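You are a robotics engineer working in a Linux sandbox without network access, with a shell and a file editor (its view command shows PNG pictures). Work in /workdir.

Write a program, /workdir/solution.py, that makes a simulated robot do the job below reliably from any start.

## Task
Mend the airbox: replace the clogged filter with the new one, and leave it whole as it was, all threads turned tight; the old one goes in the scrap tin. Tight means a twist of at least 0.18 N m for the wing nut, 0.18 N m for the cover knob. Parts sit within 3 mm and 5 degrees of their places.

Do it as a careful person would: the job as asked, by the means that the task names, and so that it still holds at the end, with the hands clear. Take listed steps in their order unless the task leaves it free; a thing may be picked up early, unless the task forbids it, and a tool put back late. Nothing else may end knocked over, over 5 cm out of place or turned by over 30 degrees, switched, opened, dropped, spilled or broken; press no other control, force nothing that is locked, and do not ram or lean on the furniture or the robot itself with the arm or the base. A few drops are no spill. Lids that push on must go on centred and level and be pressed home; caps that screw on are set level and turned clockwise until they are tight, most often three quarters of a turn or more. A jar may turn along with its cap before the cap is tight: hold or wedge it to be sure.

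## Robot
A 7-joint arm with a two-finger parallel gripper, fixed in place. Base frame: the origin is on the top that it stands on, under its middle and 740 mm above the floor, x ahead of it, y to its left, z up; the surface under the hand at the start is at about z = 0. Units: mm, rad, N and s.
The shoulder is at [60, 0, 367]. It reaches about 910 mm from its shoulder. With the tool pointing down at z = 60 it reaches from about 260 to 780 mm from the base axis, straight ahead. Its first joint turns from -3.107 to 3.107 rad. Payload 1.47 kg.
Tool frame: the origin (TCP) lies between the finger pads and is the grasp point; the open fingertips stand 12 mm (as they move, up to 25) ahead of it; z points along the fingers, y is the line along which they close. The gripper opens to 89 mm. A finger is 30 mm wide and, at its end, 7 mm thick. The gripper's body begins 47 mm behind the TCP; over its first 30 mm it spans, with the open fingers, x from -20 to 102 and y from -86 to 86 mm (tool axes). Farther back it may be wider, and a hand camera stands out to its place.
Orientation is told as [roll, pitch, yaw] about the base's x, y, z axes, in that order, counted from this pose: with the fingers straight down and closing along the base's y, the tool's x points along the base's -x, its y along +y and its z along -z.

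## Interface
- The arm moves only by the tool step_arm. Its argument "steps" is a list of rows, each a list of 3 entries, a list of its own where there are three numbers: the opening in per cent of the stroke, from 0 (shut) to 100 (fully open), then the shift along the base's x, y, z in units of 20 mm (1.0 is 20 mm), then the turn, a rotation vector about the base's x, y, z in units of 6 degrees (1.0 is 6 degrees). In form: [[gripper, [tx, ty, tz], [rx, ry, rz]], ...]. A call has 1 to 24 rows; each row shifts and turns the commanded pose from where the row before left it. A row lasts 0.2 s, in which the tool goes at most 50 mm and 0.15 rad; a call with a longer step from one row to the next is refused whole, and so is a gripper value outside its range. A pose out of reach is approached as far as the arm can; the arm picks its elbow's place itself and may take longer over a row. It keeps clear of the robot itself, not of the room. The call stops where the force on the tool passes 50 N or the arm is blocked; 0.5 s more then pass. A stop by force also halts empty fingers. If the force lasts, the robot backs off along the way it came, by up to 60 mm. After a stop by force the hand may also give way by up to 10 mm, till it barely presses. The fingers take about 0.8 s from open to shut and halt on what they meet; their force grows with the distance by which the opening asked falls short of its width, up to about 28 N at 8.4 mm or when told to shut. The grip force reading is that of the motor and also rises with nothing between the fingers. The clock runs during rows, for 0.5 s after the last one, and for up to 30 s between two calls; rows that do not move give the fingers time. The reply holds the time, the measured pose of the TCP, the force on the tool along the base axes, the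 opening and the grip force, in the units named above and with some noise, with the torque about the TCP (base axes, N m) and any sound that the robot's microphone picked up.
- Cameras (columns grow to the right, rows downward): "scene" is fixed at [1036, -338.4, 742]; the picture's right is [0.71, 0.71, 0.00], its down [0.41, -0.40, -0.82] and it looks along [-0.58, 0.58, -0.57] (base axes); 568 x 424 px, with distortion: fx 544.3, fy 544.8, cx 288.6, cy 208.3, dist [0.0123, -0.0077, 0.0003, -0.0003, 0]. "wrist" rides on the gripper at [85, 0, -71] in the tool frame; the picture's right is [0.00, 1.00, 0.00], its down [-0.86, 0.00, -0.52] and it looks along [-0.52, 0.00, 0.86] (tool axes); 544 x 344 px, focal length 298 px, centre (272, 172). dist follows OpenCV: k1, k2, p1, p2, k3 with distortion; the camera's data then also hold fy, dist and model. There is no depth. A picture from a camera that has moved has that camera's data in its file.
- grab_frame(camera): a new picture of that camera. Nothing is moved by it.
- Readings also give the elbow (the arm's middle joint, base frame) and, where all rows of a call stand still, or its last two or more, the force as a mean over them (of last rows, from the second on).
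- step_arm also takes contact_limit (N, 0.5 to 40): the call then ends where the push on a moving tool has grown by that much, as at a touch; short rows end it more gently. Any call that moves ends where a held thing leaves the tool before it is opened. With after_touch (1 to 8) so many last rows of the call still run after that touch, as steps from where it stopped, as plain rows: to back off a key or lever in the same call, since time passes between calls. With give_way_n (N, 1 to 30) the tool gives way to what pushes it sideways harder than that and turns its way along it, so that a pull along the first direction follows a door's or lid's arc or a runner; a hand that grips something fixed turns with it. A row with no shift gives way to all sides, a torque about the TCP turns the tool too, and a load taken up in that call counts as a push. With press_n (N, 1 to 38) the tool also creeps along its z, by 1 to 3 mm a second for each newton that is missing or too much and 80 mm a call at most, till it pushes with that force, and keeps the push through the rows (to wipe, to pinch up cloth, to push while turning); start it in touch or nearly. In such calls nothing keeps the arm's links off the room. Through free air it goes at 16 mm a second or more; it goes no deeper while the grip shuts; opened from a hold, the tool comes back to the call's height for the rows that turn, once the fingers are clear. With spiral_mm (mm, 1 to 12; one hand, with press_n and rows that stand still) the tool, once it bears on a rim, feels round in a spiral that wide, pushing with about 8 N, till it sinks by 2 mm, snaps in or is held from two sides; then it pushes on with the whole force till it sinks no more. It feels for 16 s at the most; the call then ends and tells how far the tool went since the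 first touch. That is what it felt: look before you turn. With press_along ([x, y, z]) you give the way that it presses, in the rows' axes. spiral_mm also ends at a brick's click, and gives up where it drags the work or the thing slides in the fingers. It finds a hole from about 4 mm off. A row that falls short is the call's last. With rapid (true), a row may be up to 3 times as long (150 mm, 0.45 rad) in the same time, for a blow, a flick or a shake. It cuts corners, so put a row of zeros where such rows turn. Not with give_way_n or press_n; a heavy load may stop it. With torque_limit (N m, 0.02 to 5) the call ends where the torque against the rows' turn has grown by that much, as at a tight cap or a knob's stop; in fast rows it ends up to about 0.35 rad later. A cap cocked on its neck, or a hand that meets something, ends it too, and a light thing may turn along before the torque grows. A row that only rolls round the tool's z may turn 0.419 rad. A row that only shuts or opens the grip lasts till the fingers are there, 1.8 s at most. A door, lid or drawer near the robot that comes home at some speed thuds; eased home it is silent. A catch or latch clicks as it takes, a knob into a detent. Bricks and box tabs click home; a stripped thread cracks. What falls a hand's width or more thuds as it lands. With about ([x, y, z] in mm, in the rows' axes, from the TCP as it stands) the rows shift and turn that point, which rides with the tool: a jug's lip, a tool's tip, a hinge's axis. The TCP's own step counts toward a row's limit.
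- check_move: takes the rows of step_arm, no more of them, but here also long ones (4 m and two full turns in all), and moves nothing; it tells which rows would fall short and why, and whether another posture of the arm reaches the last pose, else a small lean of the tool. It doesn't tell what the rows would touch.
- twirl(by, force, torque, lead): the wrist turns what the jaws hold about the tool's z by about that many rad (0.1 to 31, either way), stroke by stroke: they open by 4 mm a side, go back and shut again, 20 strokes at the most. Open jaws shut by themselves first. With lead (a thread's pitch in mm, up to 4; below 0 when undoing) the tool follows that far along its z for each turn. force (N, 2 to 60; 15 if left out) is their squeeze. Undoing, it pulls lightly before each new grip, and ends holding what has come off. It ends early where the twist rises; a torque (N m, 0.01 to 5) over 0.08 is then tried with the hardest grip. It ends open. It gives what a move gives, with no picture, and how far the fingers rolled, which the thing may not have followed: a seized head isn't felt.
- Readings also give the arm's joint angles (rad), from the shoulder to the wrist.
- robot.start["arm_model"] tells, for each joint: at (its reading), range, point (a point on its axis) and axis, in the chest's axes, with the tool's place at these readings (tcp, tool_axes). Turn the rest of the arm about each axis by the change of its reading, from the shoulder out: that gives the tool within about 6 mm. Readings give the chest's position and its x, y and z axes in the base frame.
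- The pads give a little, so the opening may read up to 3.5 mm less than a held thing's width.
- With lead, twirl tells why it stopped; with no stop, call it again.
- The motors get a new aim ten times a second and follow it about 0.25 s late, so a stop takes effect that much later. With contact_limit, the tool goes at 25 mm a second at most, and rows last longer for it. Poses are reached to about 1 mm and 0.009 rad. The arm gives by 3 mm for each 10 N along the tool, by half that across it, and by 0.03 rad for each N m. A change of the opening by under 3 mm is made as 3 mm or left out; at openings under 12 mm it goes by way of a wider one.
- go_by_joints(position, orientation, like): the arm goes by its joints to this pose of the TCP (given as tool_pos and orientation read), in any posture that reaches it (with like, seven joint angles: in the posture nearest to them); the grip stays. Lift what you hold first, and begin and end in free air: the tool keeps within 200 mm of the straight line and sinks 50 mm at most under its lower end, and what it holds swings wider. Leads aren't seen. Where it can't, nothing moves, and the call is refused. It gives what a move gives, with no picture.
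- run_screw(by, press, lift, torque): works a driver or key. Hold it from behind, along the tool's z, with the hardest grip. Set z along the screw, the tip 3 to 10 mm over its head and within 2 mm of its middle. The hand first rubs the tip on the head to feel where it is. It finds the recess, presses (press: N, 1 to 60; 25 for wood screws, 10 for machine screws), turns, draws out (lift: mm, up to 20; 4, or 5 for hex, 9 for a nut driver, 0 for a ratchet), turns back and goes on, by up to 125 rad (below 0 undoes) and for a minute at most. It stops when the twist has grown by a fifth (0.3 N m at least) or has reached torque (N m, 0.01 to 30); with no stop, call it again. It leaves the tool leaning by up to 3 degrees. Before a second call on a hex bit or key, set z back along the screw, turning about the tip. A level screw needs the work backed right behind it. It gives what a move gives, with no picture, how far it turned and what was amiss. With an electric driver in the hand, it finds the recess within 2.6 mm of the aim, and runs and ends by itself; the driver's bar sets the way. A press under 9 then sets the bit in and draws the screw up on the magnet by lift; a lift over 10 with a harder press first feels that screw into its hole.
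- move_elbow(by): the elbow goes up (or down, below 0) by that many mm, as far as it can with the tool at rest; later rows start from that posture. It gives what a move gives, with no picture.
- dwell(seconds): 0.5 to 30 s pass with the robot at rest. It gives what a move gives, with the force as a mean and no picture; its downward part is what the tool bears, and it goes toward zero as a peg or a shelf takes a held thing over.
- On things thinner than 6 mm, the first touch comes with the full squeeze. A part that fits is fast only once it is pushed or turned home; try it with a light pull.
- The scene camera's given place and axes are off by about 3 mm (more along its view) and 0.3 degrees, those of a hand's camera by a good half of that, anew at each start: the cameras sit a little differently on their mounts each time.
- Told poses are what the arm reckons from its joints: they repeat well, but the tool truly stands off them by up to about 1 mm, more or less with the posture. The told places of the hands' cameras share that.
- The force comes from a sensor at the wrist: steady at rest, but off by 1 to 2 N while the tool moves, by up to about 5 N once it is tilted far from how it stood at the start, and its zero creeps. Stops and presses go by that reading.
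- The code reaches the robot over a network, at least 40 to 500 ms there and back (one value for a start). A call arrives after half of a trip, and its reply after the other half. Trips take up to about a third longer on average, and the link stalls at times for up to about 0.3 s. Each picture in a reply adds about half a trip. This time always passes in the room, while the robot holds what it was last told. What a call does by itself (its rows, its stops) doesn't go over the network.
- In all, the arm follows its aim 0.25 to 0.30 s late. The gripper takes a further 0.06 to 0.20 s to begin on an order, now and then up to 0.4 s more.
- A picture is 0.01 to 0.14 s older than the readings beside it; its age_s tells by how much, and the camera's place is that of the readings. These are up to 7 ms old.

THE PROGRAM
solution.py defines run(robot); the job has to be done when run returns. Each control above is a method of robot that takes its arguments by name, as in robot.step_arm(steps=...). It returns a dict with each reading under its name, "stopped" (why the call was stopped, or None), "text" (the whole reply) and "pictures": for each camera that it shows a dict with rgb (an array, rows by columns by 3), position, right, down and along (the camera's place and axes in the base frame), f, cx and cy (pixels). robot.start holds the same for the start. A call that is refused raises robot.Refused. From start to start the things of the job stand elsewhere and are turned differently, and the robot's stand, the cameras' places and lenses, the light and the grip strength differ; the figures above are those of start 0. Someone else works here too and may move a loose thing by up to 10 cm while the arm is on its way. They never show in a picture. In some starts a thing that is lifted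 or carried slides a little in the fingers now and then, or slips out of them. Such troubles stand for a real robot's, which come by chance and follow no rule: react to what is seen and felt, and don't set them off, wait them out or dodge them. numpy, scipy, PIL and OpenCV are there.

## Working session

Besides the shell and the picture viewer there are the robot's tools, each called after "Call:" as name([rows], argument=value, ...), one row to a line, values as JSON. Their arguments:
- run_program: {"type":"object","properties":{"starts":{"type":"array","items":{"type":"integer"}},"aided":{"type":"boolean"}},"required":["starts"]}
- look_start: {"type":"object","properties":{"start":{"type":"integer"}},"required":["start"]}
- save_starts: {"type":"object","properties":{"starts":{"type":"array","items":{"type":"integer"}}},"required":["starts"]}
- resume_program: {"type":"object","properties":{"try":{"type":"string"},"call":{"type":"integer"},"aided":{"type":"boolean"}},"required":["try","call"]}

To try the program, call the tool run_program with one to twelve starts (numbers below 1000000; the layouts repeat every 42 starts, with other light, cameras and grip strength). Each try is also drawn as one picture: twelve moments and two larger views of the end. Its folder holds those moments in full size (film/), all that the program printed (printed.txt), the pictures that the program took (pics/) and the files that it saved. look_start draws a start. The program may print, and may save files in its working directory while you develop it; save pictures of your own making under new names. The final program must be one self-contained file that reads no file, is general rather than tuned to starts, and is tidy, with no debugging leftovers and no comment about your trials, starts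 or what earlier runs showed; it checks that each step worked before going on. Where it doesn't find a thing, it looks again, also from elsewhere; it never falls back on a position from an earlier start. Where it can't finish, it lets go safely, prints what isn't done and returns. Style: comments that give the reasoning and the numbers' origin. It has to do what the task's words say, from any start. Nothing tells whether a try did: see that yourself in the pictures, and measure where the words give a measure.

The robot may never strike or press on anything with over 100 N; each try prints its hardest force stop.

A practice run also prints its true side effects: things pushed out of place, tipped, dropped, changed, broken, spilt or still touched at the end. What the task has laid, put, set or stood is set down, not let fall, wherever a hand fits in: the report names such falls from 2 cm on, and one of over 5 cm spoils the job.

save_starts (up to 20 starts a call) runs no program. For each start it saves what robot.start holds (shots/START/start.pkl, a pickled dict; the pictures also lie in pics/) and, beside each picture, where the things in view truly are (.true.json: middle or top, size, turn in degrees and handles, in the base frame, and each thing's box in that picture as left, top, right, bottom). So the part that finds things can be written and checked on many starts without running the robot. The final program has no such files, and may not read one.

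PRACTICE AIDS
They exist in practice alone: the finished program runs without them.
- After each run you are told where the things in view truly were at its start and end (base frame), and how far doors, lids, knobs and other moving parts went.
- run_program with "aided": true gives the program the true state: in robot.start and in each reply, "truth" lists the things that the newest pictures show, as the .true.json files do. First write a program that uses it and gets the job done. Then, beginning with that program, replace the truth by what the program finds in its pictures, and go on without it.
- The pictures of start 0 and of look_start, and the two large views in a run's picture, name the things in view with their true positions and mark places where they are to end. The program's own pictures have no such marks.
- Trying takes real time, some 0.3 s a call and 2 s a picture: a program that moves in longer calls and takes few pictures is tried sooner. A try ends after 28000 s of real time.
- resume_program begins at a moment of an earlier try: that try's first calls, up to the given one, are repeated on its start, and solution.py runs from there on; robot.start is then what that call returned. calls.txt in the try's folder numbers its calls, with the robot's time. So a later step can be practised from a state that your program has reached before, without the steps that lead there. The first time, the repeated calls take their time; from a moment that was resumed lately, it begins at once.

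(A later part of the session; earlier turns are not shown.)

```bash
cd /workdir && cat src/60_job*
```

```text
# ---------------------------------------------------------------- the job

STACK = (KNOB, COVER, SEAL, NUT, LID)
# Who chooses a spot on the bench first: those that roll should, but wide ones may have to.
PARKING_ORDERS = (STACK, (COVER, KNOB, SEAL, NUT, LID), (COVER, KNOB, LID, SEAL, NUT))
CARRY = STUD_TOP + 18  # height of a carried part's underside; it may slide down by some mm
# The upright hand's body would meet the stud while it holds a filter; these pitches clear it by 5 mm.
WALL_GRIPS = [Grip(side, pitch) for side in (-1, 1) for pitch in (-0.54, 0.58)]
THREAD_START = {KNOB: 175, NUT: 135.5}  # height of the underside where the thread takes
# A stroke brings the same shape back between the fingers: five of six lobes, or the other wing.
STROKE_ANGLE = {KNOB: 5 * PI / 3, NUT: PI}
LEAD = 1 / (2 * PI)  # mm for each rad
WIDE = 60  # opening that passes over a small part however it lies
# Pitches for handling a fallen part. Below the first the camera meets the bench, beyond the
# last the arm runs out of reach; a part on its side falls upright once it is raised by 0.8 rad.
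PITCHES = (-0.35, 0, 0.35, 0.7, 1.0)
TRIES = 8  # for each step
TIGHT = 0.3  # N m: the 0.18 asked, and more than the 0.08 by which a reading scatters


class Job(Scout):
    def __init__(self, robot):
        super().__init__(robot)
        self.loose = {NEW_FILTER}  # the parts that stand on the bench; the others are on the airbox
        self.fallen = set()  # those that may not be standing upright
        self.spots = {}  # where on the bench each part is to wait
        self.wings = 0.0  # yaw of the nut, once it is tight again

    # ---- taking and setting down

    def sight(self, part):
        """Find a loose part anew, as it may have been moved; a small one may also have toppled."""
        looks = self.viewpoints(self.room.blocks[part.name].xy)
        if part in SHAPES:
            looks = islice(looks, 0 if part in self.fallen else 1)
        xy = self.search_part(part, looks)
        if xy is None and part in SHAPES:
            xy = self.stand_up(part)
        if xy is None:
            self.leave_on_airbox(part)
            raise Setback(f"the {part.name} was not found")
        self.room.place(part, xy)
        return xy

    def approach(self, pose, opening, ignore):
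        """Bring the open hand to 32 mm over a pose; by feel, where the room for it is scant."""
        arm, z = self.arm, pose.tcp[2] + 32
        self.travel(pose)
        arm.open_to(opening)
        if self.room.merit(pose, opening, ignore) < 5 and arm.feel(z):
            self.room.barred.append(pose)
            arm.move(pose.at_height(TRAVEL_Z))
            raise Setback("something is in the hand's way")
        arm.move(pose.at_height(z), step=30)

    def grasp(self, part, pose, grip=UPRIGHT):
        """Go to a part and close on it."""
        arm = self.arm
        self.approach(pose, part.opening, [part.name if part in self.loose else "airbox"])
        if part in self.loose:
            # A last look from close by, which is also the most exact one.
            xy, view = self.room.blocks[part.name].xy, self.look()
            plan = Plan(xy, part.radius + 30, 1)
            seen, score = plan.best(part_scores(view, plan, part) * (plan.distance(xy) < 12))
            if score < 0.3:
                raise Setback(f"the {part.name} has been moved")
            pose = pose._replace(tcp=pose.tcp + at(centre_of(view, part, seen, 0)[0] - xy, 0))
            arm.move(pose.at_height(pose.tcp[2] + 32))
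        # On the airbox a part may sit higher than it should, by as much as the filter's spigot.
        if arm.feel(pose.tcp[2]) and arm.tcp[2] > pose.tcp[2] + (2 if part in self.loose else 16):
            self.release(part)
            raise Setback(f"the fingers do not pass over the {part.name}")
        arm.open_to(0)
        # The pads give up to 3.5 mm, and the seal gives too.
        if not -4 < arm.width - part.width < 2.5:
            self.release(part)
            if part not in self.loose:
                self.miss(part, self.axis)
            raise Setback(f"the {part.name} was missed")
        arm.held = part, grip

    def miss(self, part, xy):
        """Note that a part has to be looked for on the bench, beginning at xy."""
        self.loose.add(part)
        self.room.place(part, xy)

    def lift(self):
        """Raise the held part to carrying height; along the stud with care, in case it catches."""
        arm, (part, _) = self.arm, self.arm.held
        if gap(arm.tcp, self.axis) > 60:
            arm.move(arm.pose.at_height(CARRY + part.hold), step=30)
        elif arm.pose.tcp[2] < CARRY + part.hold - 2 and arm.feel(CARRY + part.hold, limit=15):
            raise Trouble(f"the {part.name} catches on something")

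    def carry(self, pose):
        self.lift()
        self.travel(pose, self.arm.pose.tcp[2])

    def release(self, part):
        self.arm.held = None
        self.arm.open_to(part.opening)
        self.arm.move(self.arm.pose.at_height(self.arm.pose.tcp[2] + 35), step=20)

    def set_down(self, pose, early=30):
        """Lower the held part from over a pose until it stands; early, if it has slid down the fingers."""
        arm, (part, _) = self.arm, self.arm.held
        rest = pose.tcp[2]
        arm.fly(pose.at_height(rest + 55))
        touched = arm.feel(rest + 8) or arm.feel(rest - 18, step=1.5, limit=3)
        if not touched or arm.tcp[2] > rest + early:
            raise Setback(f"the {part.name} cannot be set down")
        self.release(part)

    def park(self):
        """Set the held part on its spot on the bench."""
        part, grip = self.arm.held
        xy = self.spots.get(part)
        if xy is None or self.room.clearance(at(xy, 0), [part.name]) < part.radius:
            xy = self.spots[part] = self.room.free_spot(part)[1]
        pose = self.best_pose(grip.poses(xy, part.hold), part.opening, [part.name])
        self.carry(pose)
        self.set_down(pose)
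        self.miss(part, xy)

    def stand_up(self, part):
        """Get a small part to stand on the bench with room round it; returns where, or None if it is lost."""
        top = np.zeros(3)
        self.fallen.add(part)
        for turns in range(8):
            lie = self.search_fallen(part)
            if not lie:
                return None
            self.room.place(part, lie.xy)
            # On its side the knob's ends look much alike; but its top is where the last turn left it.
            if part is KNOB and top[:2] @ unit(lie.azimuth) < 0:
                lie = lie._replace(azimuth=lie.azimuth + PI)
            room = max(self.room.merit(pose, part.opening, [part.name]) for pose in UPRIGHT.poses(lie.xy, part.hold))
            if not lie.tilt and not lie.floor and (room > 0 or turns):
                return lie.xy
            top = self.turn_over(part, lie)
        raise Trouble(f"the {part.name} cannot be stood up")

    def turn_over(self, part, lie):
        """Take a fallen part to free bench, and pitch the hand to raise it; returns where its top then points."""
        arm = self.arm
        pose, goal, top = self.plan_turn(part, lie)
        self.travel(pose._replace(pitch=0))
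        self.approach(pose, WIDE, [part.name] + ["airbox"] * bool(lie.floor))
        arm.feel(pose.tcp[2])
        arm.open_to(0)
        if arm.width < part.width / 2:
            self.release(part)
            raise Setback(f"the fallen {part.name} was missed")
        arm.held = part, UPRIGHT
        # The hand only swings round while it is upright, where the wrist is far from flipping over.
        self.carry(pose._replace(pitch=0))
        self.carry(goal._replace(pitch=0))
        self.set_down(goal)
        self.miss(part, goal.tcp[:2])
        arm.fly(goal._replace(pitch=0).at_height(TRAVEL_Z))
        return top

    def plan_turn(self, part, lie):
        """The poses in which to take a fallen part and to set it down, and where its top then points."""
        room, ignore = self.room, [part.name] + ["airbox"] * bool(lie.floor)
        goals = [goal for goal in (room.room_to_pitch(part, pitch) for pitch in PITCHES) if goal]
        if not goals:
            raise Trouble(f"there is no room to stand the {part.name} up")
        # On the airbox the fingers have to close past the stud, with the hand's body on the outside.
        yaws = [math.atan2(*(self.axis - lie.xy)[::-1])] if lie.floor else lie.azimuth + np.arange(12) * PI / 6
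        top, plans = at(math.sin(lie.tilt) * unit(lie.azimuth), math.cos(lie.tilt)), []
        for yaw, pitch in product(yaws, [0] if lie.floor else PITCHES):
            # The pads' lowest corner goes to the floor. Held near it, the part also reaches the bench as soon as they do.
            pose = Pose(at(lie.xy, lie.floor + 24 * math.cos(pitch) + 15 * abs(math.sin(pitch))), wound(lie.xy, yaw), pitch)
            pose = pose._replace(tcp=pose.tcp - at(pose.axes @ [-8 if pitch >= 0 else 4, 0, 18], 0))
            way = (pose, pose.at_height(TRAVEL_Z), pose._replace(pitch=pitch / 2).at_height(TRAVEL_Z))
            # Room from known things comes first; unknown ones may well be lower than they are taken to be.
            known, unknown = (min(room.merit(p, WIDE, ignore + more) for p in way) for more in (["unknown"], []))
            for goal in goals:
                after = (goal.turn * pose.turn.inv()).apply(top)
                # Then the top is to end high, and a pitch has to be worth its poorer hold.
                plans.append((min(known, 5) + min(unknown, 0) / 20 + after[2] - abs(pitch) / 2, pose, goal, after))
        return max(plans, key=lambda plan: plan[0])[1:]

    def slide_on(self, pose):
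        """Carry the held part over the stud, and lower it until the hand is at a pose."""
        arm, (part, _), rest = self.arm, self.arm.held, pose.tcp[2]
        # A hand that stops lower than this has the part past all snags, though it may have slid in the fingers.
        home = rest + min(part.snag - 1.5, 12)
        self.carry(pose)
        for spirals in (1, 1, 0):
            if not arm.feel(rest + 5, step=3):
                arm.feel(rest - 4, step=1.5, limit=3)
            if arm.tcp[2] > home and spirals:
                arm.spiral()
            if arm.tcp[2] < home:
                return
        raise Setback(f"the {part.name} does not go on")

    # ---- threads

    def unscrew(self, part):
        """Turn a part off its thread, stroke by stroke; ends with it held."""
        arm, stroke = self.arm, STROKE_ANGLE[part]
        poses = UPRIGHT.poses(self.axis, part.seat + part.hold, *((self.wings_on_stud(), PI) if part is NUT else ()))
        pose = min(poses, key=lambda p: abs(yaw_for(self.axis, p.yaw) - stroke / 2))
        self.grasp(part, pose)
        for n in range(round(12 * 2 * PI / stroke)):
            arm.roll(stroke)
            # A light pull tells whether the thread still holds.
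            if not arm.feel(arm.pose.tcp[2] + 9, step=1.5, limit=7):
                return
            self.regrip(part, pose, min(part.seat + (n + 1) * stroke * LEAD, THREAD_START[part]))
        raise Trouble(f"the {part.name} does not come off")

    def regrip(self, part, pose, underside):
        """Let go, turn back to the start of a stroke, and close again where the part has got to."""
        arm = self.arm
        arm.open_to(part.opening)
        arm.roll(pose.yaw - arm.pose.yaw)
        arm.move(pose.at_height(underside + part.hold))
        arm.open_to(0)

    def screw_on(self, part, pose):
        """Turn the held part, which rests on the start of its thread, until it is tight."""
        arm, stroke = self.arm, STROKE_ANGLE[part]
        for n in range(round(12 * 2 * PI / stroke)):
            end = pose.yaw - stroke
            while arm.pose.yaw > end + 0.02:
                if arm.roll(end - arm.pose.yaw, torque_limit=0.22) and self.tighten():
                    return
            self.regrip(part, pose, max(THREAD_START[part] - (n + 1) * stroke * LEAD, part.seat))
        raise Trouble(f"the {part.name} does not get tight")

    def tighten(self):
        """After a stop by torque, go on in steps of about 0.06 N m; True once two readings show it tight."""
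        readings = []
        for _ in range(14):
            self.arm.roll(-0.05)
            readings.append(self.arm.reading["wrist_torque"][2])
            if sum(torque > TIGHT for torque in readings) == 2:
                return True
            if len(readings) > 5 and max(readings[-3:]) < 0.1:
                break
        return False

    # ---- the parts on the stud

    def pick_up(self, part):
        """Take one of the stack's parts from the bench or from the stud."""
        if part in self.loose:
            xy = self.sight(part)
            across = (math.radians(np.argmax(wing_scores(self.look_at(xy), xy, 0))), PI) if part is NUT else ()
            self.grasp(part, self.best_pose(UPRIGHT.poses(xy, part.hold, *across), part.opening, [part.name]))
        elif part in THREAD_START:
            self.unscrew(part)
        else:
            # The seal sits between the nut's wings, so the fingers go either side of those.
            across = (self.wings_on_stud(), PI) if part is SEAL else ()
            poses = UPRIGHT.poses(self.axis, part.seat + part.hold, *across)
            self.grasp(part, self.best_pose(poses, part.opening, ["airbox"]))

    def take_off(self, part):
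        self.pick_up(part)
        self.park()

    def put_on(self, part):
        # Only a grip taken on the bench tells, by the hand's height, whether the part is home.
        if part not in self.loose:
            self.take_off(part)
        self.pick_up(part)
        z = THREAD_START.get(part, part.seat) + part.hold
        if part in THREAD_START:
            pose = Pose(at(self.axis, z), yaw_for(self.axis, -STROKE_ANGLE[part] / 2))
        else:
            poses = UPRIGHT.poses(self.axis, z, *((self.wings, PI) if part is SEAL else ()))
            pose = self.best_pose(poses, part.opening, ["airbox"])
        self.slide_on(pose)
        if part in THREAD_START:
            self.screw_on(part, pose)
        self.release(part)
        self.leave_on_airbox(part)
        if part is NUT:
            self.wings = self.wings_on_stud()

    def leave_on_airbox(self, part):
        self.loose.discard(part)
        self.room.blocks.pop(part.name, None)

    # ---- the filters

    def pick_up_filter(self, part, xy, floor, name):
        """Take a filter with a grip that also suits the named place where it is to go; returns the pose there."""
        source = (self.sight(part), 0, part.name) if part in self.loose else (self.axis, part.seat, "airbox")
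        top = CARRY + part.hold

        def options(grip, xy, floor, name):
            return [(min(self.room.merit(p, part.opening, [name]) for p in (pose, pose.at_height(top))), pose)
                    for pose in grip.poses(xy, floor + part.hold, period=0.3)]

        # The tighter end decides; then come more room at both ends, and little turning.
        plans = [(min(m, n) + 0.05 * (m + n) - 2 * abs(a.yaw - b.yaw), grip, a, b)
                 for grip in WALL_GRIPS
                 for (m, a), (n, b) in product(options(grip, *source), options(grip, xy, floor, name))]
        for _, grip, a, b in sorted(plans, key=lambda plan: -plan[0])[:200]:
            if all(ease(a.towards(b, t).at_height(top)) > 0 for t in np.linspace(0, 1, 9)):
                self.grasp(part, a, grip)
                return b
        raise Trouble(f"no way is found to carry the {part.name}")

    def scrap(self, part):
        blocks = self.room.blocks
        tin = blocks["tin"] = self.search_tin(self.viewpoints(blocks["tin"].xy))
        pose = self.pick_up_filter(part, tin.xy, TIN_FLOOR, "tin")
        # Set 5 mm off the middle, so that the outer finger has room inside the tin.
        pose = pose._replace(tcp=pose.tcp - at(5 * self.arm.held[1].side * unit(pose.yaw + PI / 2), 0))
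        self.carry(pose)
        # On the tin's rim it would land 24 mm early.
        self.set_down(pose, early=17)
        view, plan = self.look_at(tin.xy), Plan(tin.xy, 130, 1.5)
        xy, score = plan.best(part_scores(view, plan, part, TIN_FLOOR))
        fit, seen = find_tin([view], Plan(tin.xy, 180, 2), empty=False)
        if score < 0.2 or fit < 0.4 or seen.distance(xy) > 5 - part.radius:
            self.miss(part, tin.xy)
            raise Setback(f"the {part.name} is not in the tin")
        blocks["tin"] = tin._replace(top=TIN_FLOOR + part.height)
        blocks.pop(part.name, None)

    def fit(self, part):
        if part not in self.loose:
            self.pick_up_filter(part, self.spots[part], 0, part.name)
            self.park()
        self.slide_on(self.pick_up_filter(part, self.axis, part.seat, "airbox"))
        self.release(part)
        self.leave_on_airbox(part)

    # ---- the whole

    def steps(self):
        return ([(f"take off the {part.name}", self.take_off, part) for part in STACK]
                + [("put the clogged filter in the tin", self.scrap, OLD_FILTER), ("fit the new filter", self.fit, NEW_FILTER)]
                + [(f"put on the {part.name}", self.put_on, part) for part in reversed(STACK)])

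    def prepare(self):
        self.survey()
        self.spots = {NEW_FILTER: self.room.blocks[NEW_FILTER.name].xy, **self.room.share_out(PARKING_ORDERS)}

    def attempt(self, step, part):
        """Do a step; after a setback, begin it again from wherever the part has got to."""
        for tries_left in reversed(range(TRIES)):
            try:
                if self.arm.held:
                    self.park()
                return step(part)
            except Setback as setback:
                if not tries_left:
                    raise
                print(f"Trying again with the {part.name}: {setback}.")
                if isinstance(setback, Slipped):
                    self.after_slip(part)
                if isinstance(setback, Slipped) or tries_left < TRIES - 1:
                    self.fallen.add(part)

    def after_slip(self, part):
        """What slips out over the stud falls onto it; elsewhere it has to be looked for."""
        place = self.arm.tcp[:2]
        self.arm.open_to(part.opening)
        if gap(place, self.axis) < (50 if part.radius == OLD_FILTER.radius else 4):
            self.leave_on_airbox(part)
        else:
            self.miss(part, place)

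    def withdraw(self):
        """Set down whatever is still held, and take the hand clear."""
        arm = self.arm
        if arm.held:
            with suppress(Setback, Trouble):
                self.park()
        if arm.held:
            part, _ = arm.held
            with suppress(Slipped):
                arm.feel(part.hold)
            self.release(part)
        arm.move(arm.pose.at_height(max(arm.pose.tcp[2], ABOVE_ALL)))


def run(robot):
    job = Job(robot)
    to_do = job.steps()
    try:
        job.prepare()
        while to_do:
            job.attempt(*to_do[0][1:])
            to_do.pop(0)
        print("The airbox is mended, and the clogged filter is in the tin.")
    except (Setback, Trouble, robot.Refused) as trouble:
        print(f"Giving up: {trouble}. Not done: {', '.join(name for name, _, _ in to_do)}.")
    with suppress(Setback, Trouble, robot.Refused):
        job.withdraw()
```

```bash
cd /workdir && cat src/20_view* src/30_find* src/35_fallen*
```

```text
# ---------------------------------------------------------------- pictures

def finger_reach(width):
    """How far the fingertips stand ahead of the TCP at an opening.

    The fingers swing on 55 mm links, which gives the stated 12 mm when open
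    and 25 mm when nearly shut.
    """
    return math.sqrt(55 ** 2 - (width / 2 - 8.9) ** 2) - 30


class Plan:
    """A square, level patch of the room on a grid: rows run along y, columns along x."""

    def __init__(self, centre, half, step):
        self.centre, self.step = np.array(centre[:2], float), step
        self.n = int(round(half / step))
        line = np.arange(-self.n, self.n + 1) * step
        self.x, self.y = np.meshgrid(self.centre[0] + line, self.centre[1] + line)

    def points(self, z):
        return np.dstack([self.x, self.y, np.full_like(self.x, z)])

    def distance(self, xy):
        return np.hypot(self.x - xy[0], self.y - xy[1])

    def best(self, score):
        """Place and value of a map's highest cell."""
        i = np.unravel_index(np.argmax(score), score.shape)
        return np.array([self.x[i], self.y[i]]), float(score[i])

    def ring(self, radius, width):
        """Weights round a circle, adding up to 1, and the direction of each from the middle."""
        patch = Plan((0, 0), radius + 2.5 * width, self.step)
        weights = np.exp(-0.5 * ((patch.distance((0, 0)) - radius) / width) ** 2)
        return weights / weights.sum(), np.arctan2(patch.y, patch.x)


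class View:
    """One picture with its camera.

    `mount` corrects the told pose of the camera: a shift and a rotation vector,
    both in the camera's own axes. `hand` is (TCP, tool axes, opening) for the
    wrist camera, so that the fingers can be masked out. `wood` is the colour of
    the bench, if that is known.
    """

    def __init__(self, picture, mount=np.zeros(6), hand=None, wood=None):
        self.picture, self.hand, self.wood = picture, hand, wood
        self.rgb = np.asarray(picture["rgb"], np.float32)
        told = np.array([picture[k] for k in ("right", "down", "along")], float)
        self.origin = np.array(picture["position"], float) + mount[:3] @ told
        self.axes = Rotation.from_rotvec(mount[3:]).as_matrix() @ told
        self.clear = np.ones(self.rgb.shape[:2], np.float32)
        if hand is not None:
            self.mask_fingers(*hand)

    def corrected(self, mount, wood=None):
        return View(self.picture, mount, self.hand, wood)

    def mask_fingers(self, tcp, axes, width):
        tip = finger_reach(width)
        # Two boxes a side, 1.5 mm oversize: the pad, and the wider link behind it.
        for side in (-1, 1):
            for thick, front, back in ((9, tip + 1.5, -20), (16, tip - 12, -30), (44, tip - 38, -45)):
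                self.mask([tcp + axes @ [x, side * y, z] for x in (-16.5, 16.5)
                           for y in (width / 2 - 1, width / 2 + thick) for z in (front, back)])

    def mask(self, corners):
        """Leave out what lies behind the convex body with these corners."""
        u, v = self.project(np.array(corners))
        hull = cv2.convexHull(np.round(np.c_[u, v]).astype(np.int32))
        cv2.fillConvexPoly(self.clear, hull, 0)

    def project(self, points):
        p = self.picture
        c = (points - self.origin) @ self.axes.T
        depth = np.maximum(c[..., 2], 1)
        x, y = np.clip(c[..., 0] / depth, -3, 3), np.clip(c[..., 1] / depth, -3, 3)
        if p.get("dist") is not None:
            k1, k2, p1, p2, k3 = p["dist"]
            rr = np.minimum(x * x + y * y, 1.5)
            k = 1 + rr * (k1 + rr * (k2 + rr * k3))
            x, y = (x * k + 2 * p1 * x * y + p2 * (rr + 2 * x * x),
                    y * k + 2 * p2 * x * y + p1 * (rr + 2 * y * y))
        return p["cx"] - 0.5 + p["f"] * x, p["cy"] - 0.5 + p.get("fy", p["f"]) * y

    def sample(self, points, image=None):
        """The picture's (or a like-sized map's) values at a 2-D array of points, and which are seen."""
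        u, v = (a.astype(np.float32) for a in self.project(points))
        values = cv2.remap(self.rgb if image is None else image, u, v, cv2.INTER_LINEAR,
                           borderMode=cv2.BORDER_REPLICATE)
        return values, cv2.remap(self.clear, u, v, cv2.INTER_LINEAR) > 0.99

    @cached_property
    def logs(self):
        """Logarithms of red and of the ratios green to red and blue to red."""
        r, g, b = np.log(cv2.GaussianBlur(self.rgb, (0, 0), 0.8) + 4).transpose(2, 0, 1)
        return np.dstack([r, g - r, b - r])

    @cached_property
    def tone(self):
        """The same, less those of bare bench, which takes out exposure and colour cast."""
        return self.logs - (wood_colour([self]) if self.wood is None else self.wood)

    @cached_property
    def shades(self):
        """Three measures that are 0 for wood.

        Hue is above 0 for yellow, below for red and 0 for greys; black is high for dark
        greys, but not for shadows, which keep the wood's colour.
        """
        red, green, blue = self.tone.transpose(2, 0, 1)
        return {"light": red.copy(), "hue": green - 0.35 * blue, "black": blue - 0.6 * red}


def wood_colour(views):
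    """Wood fills most of any wide view, and is the one large surface with far less blue than red."""
    pixels = np.concatenate([v.logs[v.clear > 0] for v in views])
    wood = (pixels[:, 2] < -0.5) & (abs(pixels[:, 1] + 0.38) < 0.28)
    return np.median(pixels[wood] if wood.sum() > 500 else pixels, axis=0)


# ---------------------------------------------------------------- finding things

# Seen from above, the parts are level circles: (radius, height), the hole first.
CIRCLES = {KNOB: [(3.2, 19)], COVER: [(3.5, 103), (19.7, 103)], SEAL: [(3.2, 12), (7.3, 12)],
           NUT: [(4, 12), (8.3, 12)], LID: [(4.1, 23), (60.3, 9)],
           OLD_FILTER: [(35, 46), (58, 46)], NEW_FILTER: [(35, 46), (58, 46)]}
# Shades along other circles: (radius, height, shade, a value that fails, a value that passes).
TINTS = {KNOB: [(12, 19, "light", -0.25, -0.5), (27, 0, "light", -0.9, -0.6), (9, 19, "hue", 0.25, 0.12)],
         COVER: [(12, 103, "light", -0.2, -0.45), (40, 88, "light", -0.2, -0.45)],
         SEAL: [(5.3, 12, "hue", -0.12, -0.3)],
         NUT: [(6, 12, "hue", 0.02, 0.1)],
         LID: [(40, 9, "light", -0.9, -0.6)],
         OLD_FILTER: [(46, 46, "light", -0.05, -0.25)],
         NEW_FILTER: [(46, 46, "hue", -0.1, -0.22), (46, 46, "light", -0.75, -0.45)]}


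def convolve(image, kernel):
    return cv2.filter2D(np.float32(image), -1, np.float32(kernel), borderType=cv2.BORDER_CONSTANT)


def edge_map(view, plan, z, knee=0.06):
    """The edges on a level plane as complex numbers, and which places are seen.

    An edge's direction is doubled, so that it counts whichever side is the darker.
    Edges steeper than `knee`, in tone for each mm, count about fully.
    """
    tone, seen = view.sample(plan.points(z), view.logs)
    seen = cv2.erode(np.uint8(seen), np.ones((3, 3)))
    slope = (cv2.Sobel(tone, cv2.CV_32F, 1, 0) + 1j * cv2.Sobel(tone, cv2.CV_32F, 0, 1)) / (8 * plan.step)
    edge = (slope ** 2).sum(axis=2)
    return edge * seen / (abs(edge) + knee ** 2), seen


def outline_map(edge, seen, weights, normal):
    """For each place, the share of an outline round it that lies on edges running its way."""
    along = convolve(edge.real, weights * np.cos(2 * normal)) + convolve(edge.imag, weights * np.sin(2 * normal))
    return along / np.maximum(convolve(seen, weights), 0.5)


def rim_map(view, plan, radius, z, knee=0.06):
    return outline_map(*edge_map(view, plan, z, knee), *plan.ring(radius, max(0.5, 0.7 * plan.step)))


def tint_map(view, plan, radius, z, shade, fails, passes):
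    """For each place, how well a circle round it has a shade."""
    tone, seen = view.sample(plan.points(z), view.shades[shade])
    weights, _ = plan.ring(radius, plan.step)
    return convolve(ramp(tone, fails, passes) * seen, weights) / np.maximum(convolve(seen, weights), 0.5)


def hole_map(view, plan, radius, z):
    """For each place, how much darker it is than the darkest side of a circle just outside the radius."""
    red, seen = view.sample(plan.points(z), view.shades["light"])
    weights, angle = plan.ring(radius + 2, 0.7)
    sides = [weights * np.maximum(np.cos(angle - k * PI / 3) - 0.5, 0) for k in range(6)]
    around = np.min([convolve(red, side / side.sum()) for side in sides], axis=0)
    return (around - convolve(red, plan.ring(0, radius / 2.5)[0])) * (convolve(seen, weights) > 0.99)


def part_scores(view, plan, part, floor=0):
    """How well each place fits a part that stands upright on a floor, from 0 to 1."""
    score = 1
    for radius, z in CIRCLES[part]:
        score = score * ramp(rim_map(view, plan, radius, floor + z), 0.15, 0.65)
        if radius < 5:
            score = score * ramp(hole_map(view, plan, radius, floor + z), 0.2, 0.7)
    for radius, z, *shade in TINTS[part]:
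        score = score * ramp(tint_map(view, plan, radius, floor + z, *shade), 0.3, 0.8)
    return score


def centre_of(view, part, xy, floor, reach=3):
    """The middle of a part that is within reach of xy, to a fraction of a mm, and how well it fits."""
    plan = Plan(xy, CIRCLES[part][-1][0] + reach + 3, 0.4)
    fit = np.mean([rim_map(view, plan, radius, floor + z, 0.15) for radius, z in CIRCLES[part]], axis=0)
    fit *= plan.distance(xy) < reach
    weights = np.maximum(fit - 0.9 * fit.max(), 0) + 1e-12
    return np.array([np.average(line, weights=weights) for line in (plan.x, plan.y)]), float(fit.max())


def wing_scores(view, xy, floor):
    """For each degree of yaw, how much brass lies where the nut's wings then would."""
    yaws = np.radians(np.arange(180))
    ways = np.c_[np.cos(yaws), np.sin(yaws), 0 * yaws]
    hue, seen = view.sample(np.array([at(xy, floor + z) + side * radius * ways for side in (-1, 1)
                                      for radius, z in ((12, 12), (14, 14), (16, 15), (18, 17))]), view.shades["hue"])
    brass = (ramp(hue, 0.03, 0.2) * seen).mean(axis=0)
    return np.mean([np.roll(brass, k) for k in range(-4, 5)], axis=0)


def find_tin(views, plan, empty=True):
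    """How well the scrap tin fits at best, and its block: a square rim, round a yellow label while it is empty."""
    edge, seen = (sum(maps) for maps in zip(*(edge_map(view, plan, TIN_RIM, 0.03) for view in views)))
    label = np.max([tint_map(view, plan, 10, TIN_FLOOR, "hue", 0.08, 0.2) for view in views], axis=0)
    patch, fits = Plan((0, 0), 1.5 * TIN_HALF, plan.step), []
    for yaw in np.radians(np.arange(0, 90, 2)):
        u, v = (abs(patch.points(0)[..., :2] @ unit(yaw + side)) for side in (0, PI / 2))
        # The rim is straight but for the last 15 mm of each side.
        weights = np.exp(-0.5 * ((np.maximum(u, v) - TIN_HALF) / 1.5) ** 2) * (np.minimum(u, v) < TIN_HALF - 15)
        fit = outline_map(edge, seen, weights / weights.sum(), yaw + (v > u) * PI / 2)
        xy, score = plan.best(fit * (0.5 + 0.5 * ramp(label, 0.1, 0.4)) if empty else fit)
        fits.append((score, Block(xy, 0, TIN_RIM, (TIN_HALF, TIN_HALF), yaw)))
    return max(fits, key=lambda fit: fit[0])


def airbox_scores(view, plan):
    """How well each place fits the closed airbox: a dark drum with lighter things round it."""
    red = view.shades["light"]
    away = np.arctan2(plan.y - view.origin[1], plan.x - view.origin[0])
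    steep = np.arctan2(view.origin[2] - 140, plan.distance(view.origin))

    def tone(radius, angle, z):
        return view.sample(np.dstack([plan.x + radius * np.cos(away + angle),
                                      plan.y + radius * np.sin(away + angle), z + 0 * away]), red)

    def mean(values):
        count = sum(seen for _, seen in values)
        return sum(v * seen for v, seen in values) / np.maximum(count, 0.8 * len(values))

    inside = [tone(r, a, z) for z in (80, 135) for r in (30, 60) for a in np.arange(8) * PI / 4]
    # The outline: both flanks, and the far half of the shoulder (radius 20, 50 mm from the axis).
    pairs = [[tone(70 + d, a, z) for d in (-8, 8)] for a in (-PI / 2, PI / 2) for z in (85, 105, 125)]
    for a in np.linspace(-PI / 2, PI / 2, 9):
        lean = np.arctan2(np.sin(steep), np.cos(steep) * math.cos(a))
        pairs.append([tone(50 + r * np.sin(lean), a, 137 + r * np.cos(lean)) for r in (12, 28)])
    dark = mean([(ramp(v, -0.2, -0.6), seen) for v, seen in inside])
    edge = mean([(ramp(o - i, 0.05, 0.45), si & so) for (i, si), (o, so) in pairs])
    return dark ** 2 * edge


def calibrate(views, axis):
    """The airbox's axis and the error of the camera's mount, from the knob's socket as seen from all sides.

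    The nearest views come first. The axis comes out in the arm's own reckoning, which is what
    the moves need. Returns None if the socket is not there.
    """
    (radius, height), = CIRCLES[KNOB]
    top, sightings, reach = KNOB.seat + height, [], 30
    for view in views:
        plan = Plan(axis, reach + 8, 0.5)
        xy, depth = plan.best(hole_map(view, plan, radius, top) * (plan.distance(axis) < reach))
        xy, fit = centre_of(view, KNOB, xy, KNOB.seat)
        if depth > 0.3 and fit > 0.5:
            sightings.append((view, view.project(at(xy, top))))
            axis, reach = xy, 10

    def misfit(x):
        # Each term is scaled by its scatter: 0.4 px, 2 mm and 0.003 rad for the mount, 0.5 mm in height.
        pixels = [np.subtract(view.corrected(x[:6]).project(x[6:]), seen) for view, seen in sightings]
        return np.r_[np.ravel(pixels) / 0.4, x[:3] / 2, x[3:6] / 0.003, (x[8] - top) / 0.5]

    if len(sightings) >= 4:
        fit = least_squares(misfit, np.r_[np.zeros(6), axis, top], loss="soft_l1", f_scale=2)
        if np.median(abs(fit.fun)) < 2:
            return fit.x[6:8], fit.x[:6]
    return None


# ---------------------------------------------------------------- fallen parts

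def drum(radius, *heights):
    return np.array([at(radius * unit(k * PI / 8), z) for k in range(16) for z in heights])


BOSS = 11  # radius of the boss under the knob
WING = np.array([(x, y, z) for x in (-1.5, 1.5)
                 for y, z in ((8, 2), (12, 2), (19, 8), (20, 16), (18, 19), (13.5, 18), (8, 11))])
# The small parts topple when they fall. pieces: convex bodies that make up the part.
# rests: the ways in which it can lie, as (spin about its axis, tilt). colour: as in TINTS.
Shape = namedtuple("Shape", "pieces rests colour")
SHAPES = {KNOB: Shape([drum(BOSS, 0, 5), drum(15.5, 5, 19)], [(0, PI / 2)], ("black", 0.5, 0.9)),
          SEAL: Shape([drum(7.5, 0, 12)], [(0, PI / 2)], ("hue", -0.12, -0.3)),
          NUT: Shape([drum(8.3, 0, 12), WING, WING * [1, -1, 1]],
                     [(0, 0), (-0.44, PI / 2), (0.44, PI / 2), (0, 2.32), (0, PI)], ("hue", 0.05, 0.18))}
Lie = namedtuple("Lie", "xy floor tilt azimuth")  # the part's top leans towards the azimuth


def colour_map(view, plan, part, z):
    """How much each place on a level plane has a small part's colour, and which places are seen."""
    shade, fails, passes = SHAPES[part].colour
    tone, seen = view.sample(plan.points(z), view.shades[shade])
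    return ramp(tone, fails, passes) * seen, seen


def blob_scores(view, plan, part, floor):
    """For each place, how far it is a patch of a small part's colour that stands alone."""
    colour, _ = colour_map(view, plan, part, floor + part.height / 2)
    inside, around = (convolve(colour, plan.ring(*ring)[0]) for ring in ((0, 4), (part.radius + 14, 2)))
    return inside * ramp(around, 0.6, 0.1)


def lie_of(views, part, xy, floor):
    """How a small part near xy lies, from pictures taken all round it; None if it is not there."""
    plan = Plan(xy, 60, 1)
    near = plan.distance(xy) < 25
    place, score = plan.best(np.mean([part_scores(view, plan, part, floor) for view in views], axis=0) * near)
    if score > 0.5:
        # Upside down the knob shows a hole too, but with the boss's rim round it: 0.5 or more against 0.2.
        boss = np.median([rim_map(view, plan, BOSS, floor + part.height) for view in views], axis=0)
        return Lie(place, floor, PI * (part is KNOB and boss[plan.distance(place) < 2].max() > 0.35), 0)
    # On the bench other brass things reach 0.68; on the airbox there are none.
    fit, lie = silhouette_fit(views, part, plan, floor)
    return lie if fit > (0.5 if floor else 0.7) else None


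def silhouette_fit(views, part, plan, floor):
    """The lie near a plan's middle whose silhouettes overlap most with the part's colour, and by how much."""
    xy, patch, z = plan.centre, Plan((0, 0), part.radius + 12, 1), floor + part.height / 2
    colours = [colour_map(view, plan, part, z) for view in views]
    area = sum(convolve(colour, patch.distance((0, 0)) < patch.n) for colour, _ in colours)
    fits = []
    for (spin, tilt), azimuth in product(SHAPES[part].rests, np.arange(36) * PI / 18):
        turn = Rotation.from_euler("zyz", [spin, tilt, azimuth])
        pieces = [turn.apply(piece - [0, 0, part.height / 2]) for piece in SHAPES[part].pieces]
        middle = at(xy, floor - np.vstack(pieces)[:, 2].min())
        both, either = 0, area + 1
        for view, (colour, seen) in zip(views, colours):
            silhouette = np.zeros(patch.x.shape, np.uint8)
            for piece in pieces:
                rays = piece + middle - view.origin
                cells = (view.origin + rays * (z - view.origin[2]) / rays[:, 2:])[:, :2] - xy + patch.n
                cv2.fillConvexPoly(silhouette, cv2.convexHull(np.int32(np.round(16 * cells))), 1, shift=4)
            both, either = both + convolve(colour, silhouette), either + convolve(seen, silhouette)
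        place, score = plan.best(2 * both / either * (plan.distance(xy) < 25))
        fits.append((score, Lie(place, floor, tilt, azimuth)))
    return max(fits, key=lambda fit: fit[0])
```

```bash
cd /workdir && cat src/40_room* src/50_scout*
```

```text
# ---------------------------------------------------------------- free space

def outside(a, b):
    """Distance from a corner, given the distances beyond its two faces; below 0 inside."""
    return np.hypot(np.maximum(a, 0), np.maximum(b, 0)) + np.minimum(np.maximum(a, b), 0)


class Block(namedtuple("Block", "xy radius top half yaw", defaults=((0, 0), 0.0))):
    """An upright block with rounded corners; with no half sides it is a cylinder."""

    def distance(self, points):
        offset = points[..., :2] - self.xy
        return outside(abs(offset @ unit(self.yaw)) - self.half[0],
                       abs(offset @ unit(self.yaw + PI / 2)) - self.half[1]) - self.radius


STAND = Block((0, 40), 0, 100, (140, 185))  # the plate that the robot stands on, taken generously
BENCH_RADIUS = 430  # farther from the airbox, wooden walls cannot be told from the bench


def hand_balls(width):
    """The hand as balls (x, y, z, radius) in the tool's axes, from the robot's description."""
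    balls = [(80, 0, -75, 28), (0, 0, -110, 48), (0, 0, -175, 55), (0, 0, -247, 65)]
    for side in (-1, 1):
        balls += [(x, side * (width / 2 + 3), finger_reach(width) - 6, 6) for x in (-9, 9)]
        balls += [(0, side * (width / 2 + 20), -22, 20), (0, side * 55, -75, 32)]
    return np.array(balls, float)


def bare_bench(view):
    """A map of the pixels that show bare bench: wide, wood-coloured patches with no sharp edge."""
    tone = cv2.GaussianBlur(view.tone, (0, 0), 1)
    slope = np.hypot(cv2.Sobel(tone, cv2.CV_32F, 1, 0), cv2.Sobel(tone, cv2.CV_32F, 0, 1)) / 8
    # The grain changes by up to half as much from pixel to pixel.
    smooth = (slope < [0.05, 0.025, 0.04]).all(axis=2)
    red, green, blue = tone.transpose(2, 0, 1)
    # Sheen makes wood nearly as pale as paper; so a patch is judged by its median as well.
    maybe = smooth & (view.clear > 0) & (red > -1.1) & (abs(green) < 0.28) & (abs(blue + 0.1) < 0.48)
    count, labels, stats, _ = cv2.connectedComponentsWithStats(
        cv2.morphologyEx(maybe.astype(np.uint8), cv2.MORPH_OPEN, np.ones((5, 5))), connectivity=4)
    bare = np.zeros(labels.shape, np.uint8)
    for i in range(1, count):
        if stats[i, cv2.CC_STAT_AREA] > 1500 and np.median(blue[labels == i]) < 0.17:
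            bare[labels == i] = 1
    # Growing by two pixels gives back what the edges' blur took, and closes specks.
    return cv2.dilate(bare, np.ones((5, 5))).astype(np.float32)


class Room:
    """What is in the way: known things as blocks, and all else that was not seen to be bare bench."""

    def __init__(self, axis, views, blocks):
        self.axis, self.plan = axis, Plan(axis, BENCH_RADIUS + 120, 4)
        self.blocks = {"stand": STAND, **blocks}
        self.barred = []  # poses on the way down to which the hand has met something
        free = np.zeros(self.plan.x.shape, bool)
        for view in views:
            bare, seen = view.sample(self.plan.points(0), bare_bench(view))
            free |= seen & (bare > 0.9)
        # Bench is seen past a narrow thing from one side or another. Those that could be
        # taken for one of the small parts are marked by their colour.
        for part in SHAPES:
            colour, seen = (sum(maps) for maps in zip(*(colour_map(view, self.plan, part, 8) for view in views)))
            free &= cv2.dilate(np.uint8(colour > 0.6 * seen), np.ones((5, 5))) == 0
        # Known things may go away, so their places count as bench, shadows included.
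        for block in blocks.values():
            free |= block.distance(self.plan.points(0)) < 30
        far = self.plan.distance(axis) > BENCH_RADIUS
        # Of other things only the outline is known. Narrow ones are taken to be low, and those
        # over 45 mm across to be as tall as the leaflet, but for the stand's deep shadow.
        other = ~free & ~far & (STAND.distance(self.plan.points(0)) > 75)
        disc = cv2.getStructuringElement(cv2.MORPH_ELLIPSE, (11, 11))
        wide = cv2.morphologyEx(other.astype(np.uint8), cv2.MORPH_OPEN, disc) > 0
        self.unknown = [(self.distance_map(~free), 25), (self.distance_map(wide | far), 270)]

    def distance_map(self, taken):
        outside, inside = (cv2.distanceTransform(m.astype(np.uint8), cv2.DIST_L2, 5) for m in (~taken, taken))
        return (outside - inside) * self.plan.step

    def clearance(self, points, ignore=()):
        """Distance of points from the nearest thing."""
        cell = np.round((points[..., :2] - self.plan.centre) / self.plan.step).astype(int) + self.plan.n
        cell = np.clip(cell, 0, 2 * self.plan.n)
        things = [(side[cell[..., 1], cell[..., 0]], top) for side, top in self.unknown if "unknown" not in ignore]
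        things += [(b.distance(points), b.top) for name, b in self.blocks.items() if name not in ignore]
        return np.min([outside(side, points[..., 2] - top) for side, top in things], axis=0)

    def hand_clearance(self, pose, width, ignore=()):
        balls = hand_balls(width)
        centres = pose.tcp[..., None, :] + balls[:, :3] @ pose.axes.T
        return (self.clearance(centres, ignore) - balls[:, 3]).min(axis=-1)

    def merit(self, pose, width, ignore=()):
        """How good a pose is, as mm of room for hand and forearm; 35 is as good as any."""
        if any(gap(p.tcp, pose.tcp) < 20 and (p.turn * pose.turn.inv()).magnitude() < 0.6 for p in self.barred):
            return -100
        _, wrist, ahead = posture(pose)
        arm = self.clearance(wrist - np.outer([0, 70, 140], ahead)).min() - 55
        return min(self.hand_clearance(pose, width, ignore), arm, 70 * ease(pose) - 20, 35)

    def place(self, part, xy):
        self.blocks[part.name] = Block(xy, part.radius, part.height)

    def free_spot(self, part):
        """The best place for a part to wait: how much room it has there, and where it is."""
        spots = Plan(self.axis, BENCH_RADIUS, 10).points(0).reshape(-1, 3)
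        floor = self.clearance(spots, [part.name]) - part.radius
        spots, floor = spots[floor >= min(5, floor.max())], floor[floor >= min(5, floor.max())]
        hand = np.sort([self.hand_clearance(Pose(spots + [0, 0, part.hold], yaw), part.opening, [part.name])
                        for yaw in np.arange(12) * PI / 6], axis=0)[-5]
        # On the way there the hand's body is higher than the leaflet; the part and the fingers' links must pass it.
        way = np.min([self.clearance(at(self.axis, 200) + t * (spots - at(self.axis, 0)), ["airbox"])
                      for t in (0.4, 0.6, 0.8, 1)], axis=0) - max(part.radius, 60)
        radii = np.arange(250, 801, 10)
        easy = [min(ease(Pose(at(SHOULDER[:2] + [r, 0], z + part.hold), -PI)) for z in (0, STUD_TOP + 15))
                for r in radii]
        easy = np.interp(np.linalg.norm(spots[:, :2] - SHOULDER[:2], axis=1), radii, easy, -1, -1)
        swing = LEFT_LIMIT - np.arctan2(spots[:, 1], spots[:, 0] - SHOULDER[0])
        room = np.min([floor, 1.5 * hand, 3 * way, 90 * easy - 15, 150 * swing], axis=0)
        # Room counts up to 35 mm; beyond that, nearer the airbox is better, being farther from the bench's edge.
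        best = np.argmax(room.clip(max=35) - 0.08 * np.linalg.norm(spots[:, :2] - self.axis, axis=1))
        return room[best], spots[best, :2]

    def share_out(self, orders):
        """Spots for all parts, chosen in the first of the orders that leaves each 22 mm of room, else in the best."""
        plans = []
        for order in orders:
            trial, spots, least = copy(self), {}, 22
            trial.blocks = dict(self.blocks)
            for part in order:
                room, spots[part] = trial.free_spot(part)
                trial.place(part, spots[part])
                least = min(least, room)
            plans.append((least, spots))
        least, spots = max(plans, key=lambda plan: plan[0])
        if least < 0:
            raise Trouble("there is no room on the bench for the parts")
        return spots

    def room_to_pitch(self, part, pitch):
        """A pose on free bench with the hand pitched, and room to get there from upright; None if there is none."""
        spots = Plan(self.axis, BENCH_RADIUS, 20).points(0).reshape(-1, 3)
        floor = self.clearance(spots, [part.name])
        places, floor, options = spots[floor > 30] + [0, 0, 26], floor[floor > 30], []
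        for yaw in np.arange(24) * PI / 12:
            rooms = np.minimum(self.hand_clearance(Pose(places, yaw, pitch), part.opening, [part.name]), floor / 2)
            options += [(room, Pose(tcp, wound(tcp, yaw), pitch)) for tcp, room in zip(places, rooms) if room > 0]
        for _, pose in sorted(options, key=lambda option: -option[0]):
            upright = pose._replace(pitch=0).at_height(STUD_TOP + 45)
            way = [pose] + [pose.at_height(80).towards(upright, t) for t in (0, 0.25, 0.5, 1)]
            if all(ease(p) > 0.3 and self.merit(p, part.opening, [part.name]) > 0 for p in way):
                return pose
        return None


# ---------------------------------------------------------------- moving about and looking

TRAVEL_Z = 240  # empty fingers pass 25 mm over the closed airbox
ABOVE_ALL = 300  # and here over the leaflet, which is 265 mm high
FOUND = 0.45  # of a score of 1; other things with a hole stay under this once they are marked down


class Grip(namedtuple("Grip", "side pitch")):
    """A way to hold a part: by its middle, or a filter by its wall, which is at 43.3 mm to one side."""

    def pose(self, xy, z, yaw):
        # The pads' patch of contact, 9.5 mm ahead of the TCP, is to lie at the wall's mid line.
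        offset = 9.5 * math.sin(self.pitch) * unit(yaw) + self.side * 43.3 * unit(yaw + PI / 2)
        return Pose(at(xy + offset, z), yaw, self.pitch)

    def poses(self, xy, z, yaw=0.0, period=PI / 12):
        """All poses within the wrist's range whose yaw is `yaw` and a whole number of periods."""
        middle = yaw_for(xy, 0)
        count = int(PI / period) + 1
        yaws = middle + wrap(yaw - middle, period) + period * np.arange(-count, count + 1)
        return [self.pose(xy, z, y) for y in yaws if abs(y - middle) < 2.8]


UPRIGHT = Grip(0, 0.0)


def within_reach(xy, far=650):
    """The nearest place over which the upright hand can turn freely, high up."""
    way = xy - SHOULDER[:2]
    return SHOULDER[:2] + way * np.clip(np.linalg.norm(way), 320, far) / np.linalg.norm(way)


class Scout:
    """Takes the hand's camera about the room, and finds things with it."""

    def __init__(self, robot):
        self.scene, self.arm = View(robot.start["pictures"]["scene"]), Arm(robot)
        self.mount, self.wood = np.zeros(6), None
        self.axis = self.room = None

    def travel(self, pose, z=TRAVEL_Z):
        """Go up, and across until over a pose."""
        arm = self.arm
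        if arm.pose.tcp[2] < z - 2:
            arm.move(arm.pose.at_height(z))
        if not pose.pitch and abs(arm.pose.pitch) < 0.02:
            turn = yaw_for(arm.pose.tcp, yaw_for(pose.tcp, pose.yaw)) - arm.pose.yaw
            if abs(turn) > 0.8:
                arm.roll(turn)
                arm.tidy_elbow()
        arm.fly(pose.at_height(z))

    def best_pose(self, poses, width, ignore):
        """The pose with most room, also for the way down to it; of equals, the least turn from here."""
        def score(pose):
            merit = min(self.room.merit(p, width, ignore) for p in (pose, pose.at_height(TRAVEL_Z)))
            return merit - 2 * abs(pose.yaw - self.arm.pose.yaw)
        return max(poses, key=score)

    def look(self):
        """A picture from the hand, after a row of rest, since it may be 0.14 s older than its pose."""
        arm = self.arm
        arm.rest()
        picture = arm.robot.grab_frame(camera="wrist")["pictures"]["wrist"]
        return View(picture, self.mount, (arm.tcp, arm.axes, arm.width), self.wood)

    def look_at(self, xy):
        """A picture of a place from travelling height, and from short of it: the camera sees little behind itself."""
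        poses = [Pose(at(within_reach(xy - 50 * unit(p.yaw)), TRAVEL_Z), p.yaw) for p in UPRIGHT.poses(xy, TRAVEL_Z)]
        self.travel(self.best_pose([p for p in poses if (xy - p.tcp[:2]) @ unit(p.yaw) > 30], 89, []))
        self.arm.open_to(89)
        return self.look()

    def look_round(self, xy, z):
        """Four pictures from over a place, a quarter turn apart."""
        arm = self.arm
        way = math.copysign(1, arm.reading["joint angles"][6])
        self.travel(Pose(at(xy, z), yaw_for(xy, way * 0.75 * PI)), max(z, ABOVE_ALL))
        arm.move(arm.pose.at_height(z))
        views = [self.look()]
        for _ in range(3):
            arm.roll(way * PI / 2)
            views.append(self.look())
        return views

    def look_closely(self, xy, floor):
        """Pictures of a place from three sides, each from as low as there is room for the hand."""
        centre, views = within_reach(xy, 700), []
        for roll in sorted((-2, 0, 2), reverse=self.arm.reading["joint angles"][6] > 0):
            high = Pose(at(centre, max(TRAVEL_Z, floor + 80)), yaw_for(centre, roll))
            self.travel(high, high.tcp[2])
            self.arm.open_to(89)
            # The camera's axis meets the tool's 69 mm ahead of the TCP.
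            lower = map(high.at_height, np.arange(floor + 80, high.tcp[2], 40))
            self.arm.move(next((pose for pose in lower if self.room.merit(pose, 89) > 10), high))
            views.append(self.look())
        return views

    def viewpoints(self, xy):
        """Ever wider looks for something that should be at xy: (views, the patch to search)."""
        if self.room:
            yield [self.look_at(xy)], (xy, 190)
        for centre in [xy] + [self.axis + 150 * unit(k * PI / 2) for k in range(4)]:
            yield self.look_round(within_reach(centre), ABOVE_ALL), (centre, 340)

    def survey(self):
        """Find the airbox, then the new filter, the tin and the free bench around it."""
        self.arm.open_to(89)
        for guess in self.airbox_guesses():
            high = self.look_round(within_reach(guess, 600), 400)
            self.wood = wood_colour(high)
            plan = Plan(guess, 120, 4)
            guess, score = plan.best(np.mean([airbox_scores(v.corrected(self.mount, self.wood), plan) for v in high], axis=0))
            found = score > 0.3 and calibrate(self.look_round(guess, TRAVEL_Z) + high, guess)
            if found:
                break
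        else:
            raise Trouble("the airbox was not found")
        self.axis, self.mount = found
        high = [view.corrected(self.mount, self.wood) for view in high]
        first = [(high, (self.axis, BENCH_RADIUS))]
        xy = self.search_part(NEW_FILTER, chain(first, self.viewpoints(self.axis)))
        if xy is None:
            raise Trouble("the new filter was not found")
        tin = self.search_tin(chain(first, self.viewpoints(self.axis)))
        self.room = Room(self.axis, high, {"airbox": Block(self.axis, 78, KNOB.seat + KNOB.height), "tin": tin,
                                           NEW_FILTER.name: Block(xy, NEW_FILTER.radius, NEW_FILTER.height)})

    def airbox_guesses(self):
        """Places that look like the airbox. The scene camera suggests where the hand's camera looks first."""
        plan = Plan(SHOULDER, 800, 10)
        bearing = np.arctan2(plan.y, plan.x - SHOULDER[0])
        reach = (plan.distance(SHOULDER) > 250) & (abs(bearing) < LEFT_LIMIT)
        hint = (airbox_scores(self.scene, plan) + 0.01) * reach
        while hint.any():
            towards = bearing.flat[np.argmax(hint)]
            # Swing round on a circle well inside the room's walls, with the camera facing outwards.
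            now = math.atan2(self.arm.tcp[1], self.arm.tcp[0] - SHOULDER[0])
            for angle in np.linspace(now, min(towards, 1.6), math.ceil(abs(towards - now) / 0.7) + 1)[1:]:
                xy = SHOULDER[:2] + 380 * unit(angle)
                self.arm.fly(Pose(at(xy, 400), yaw_for(xy, math.copysign(2.5, self.arm.reading["joint angles"][6]))))
            score = airbox_scores(self.look(), plan) * reach
            guess, best = plan.best((score + hint) * (score > 0.35))
            if best:
                yield guess
            hint *= abs(bearing - towards) > 0.4

    def search_part(self, part, looks):
        """Where a part stands on the bench, from the first of the looks that shows it."""
        for views, patch in looks:
            plan = Plan(*patch, 1 if part.radius < 50 else 1.5)
            score = np.max([part_scores(view, plan, part) for view in views], axis=0)
            if self.room:
                score *= np.where(self.room.clearance(plan.points(0), [part.name]) > 0, 1, 0.6)
            xy, best = plan.best(score)
            if best > FOUND:
                return xy
        return None

    def search_fallen(self, part):
        """How a small part lies, by a close look at each lone patch of its colour."""
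        # The nut and the seal are carried over the lid, and may also lodge on the stud's end.
        perches, tried = () if part is KNOB else ((STUD_TOP - 7, 10), (LID_TOP, LID.radius)), []
        for views, patch in self.viewpoints(self.room.blocks[part.name].xy):
            plan = Plan(*patch, 1)
            floors = [(0, self.room.clearance(plan.points(0), [part.name]) > 0)]
            for floor, allowed in floors + [(z, plan.distance(self.axis) < radius) for z, radius in perches]:
                score = allowed * np.max([scores(view, plan, part, floor) for view in views
                                          for scores in (blob_scores, part_scores)], axis=0)
                for xy in (xy for xy, z in tried if z == floor):
                    score *= plan.distance(xy) > 20
                xy, best = plan.best(score)
                lie = best > FOUND and lie_of(self.look_closely(xy, floor), part, xy, floor)
                if lie:
                    return lie
                tried += [(xy, floor)] * (best > FOUND)
        return None

    @staticmethod
    def search_tin(looks):
        for views, patch in looks:
            score, tin = find_tin(views, Plan(*patch, 2))
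            if score > 0.55:
                return tin
        raise Trouble("the scrap tin was not found")

    def wings_on_stud(self):
        """The yaw of the nut's wings, from two sides, as the seal and the stud may hide one."""
        pose = self.best_pose(UPRIGHT.poses(self.axis, STUD_TOP + 33), 89, ["airbox"])
        self.travel(pose)
        self.arm.open_to(89)
        self.arm.move(pose)
        scores = wing_scores(self.look(), self.axis, NUT.seat)
        self.arm.roll(math.copysign(PI / 2, self.arm.reading["joint angles"][6]))
        return math.radians(np.argmax(scores + wing_scores(self.look(), self.axis, NUT.seat)))
```

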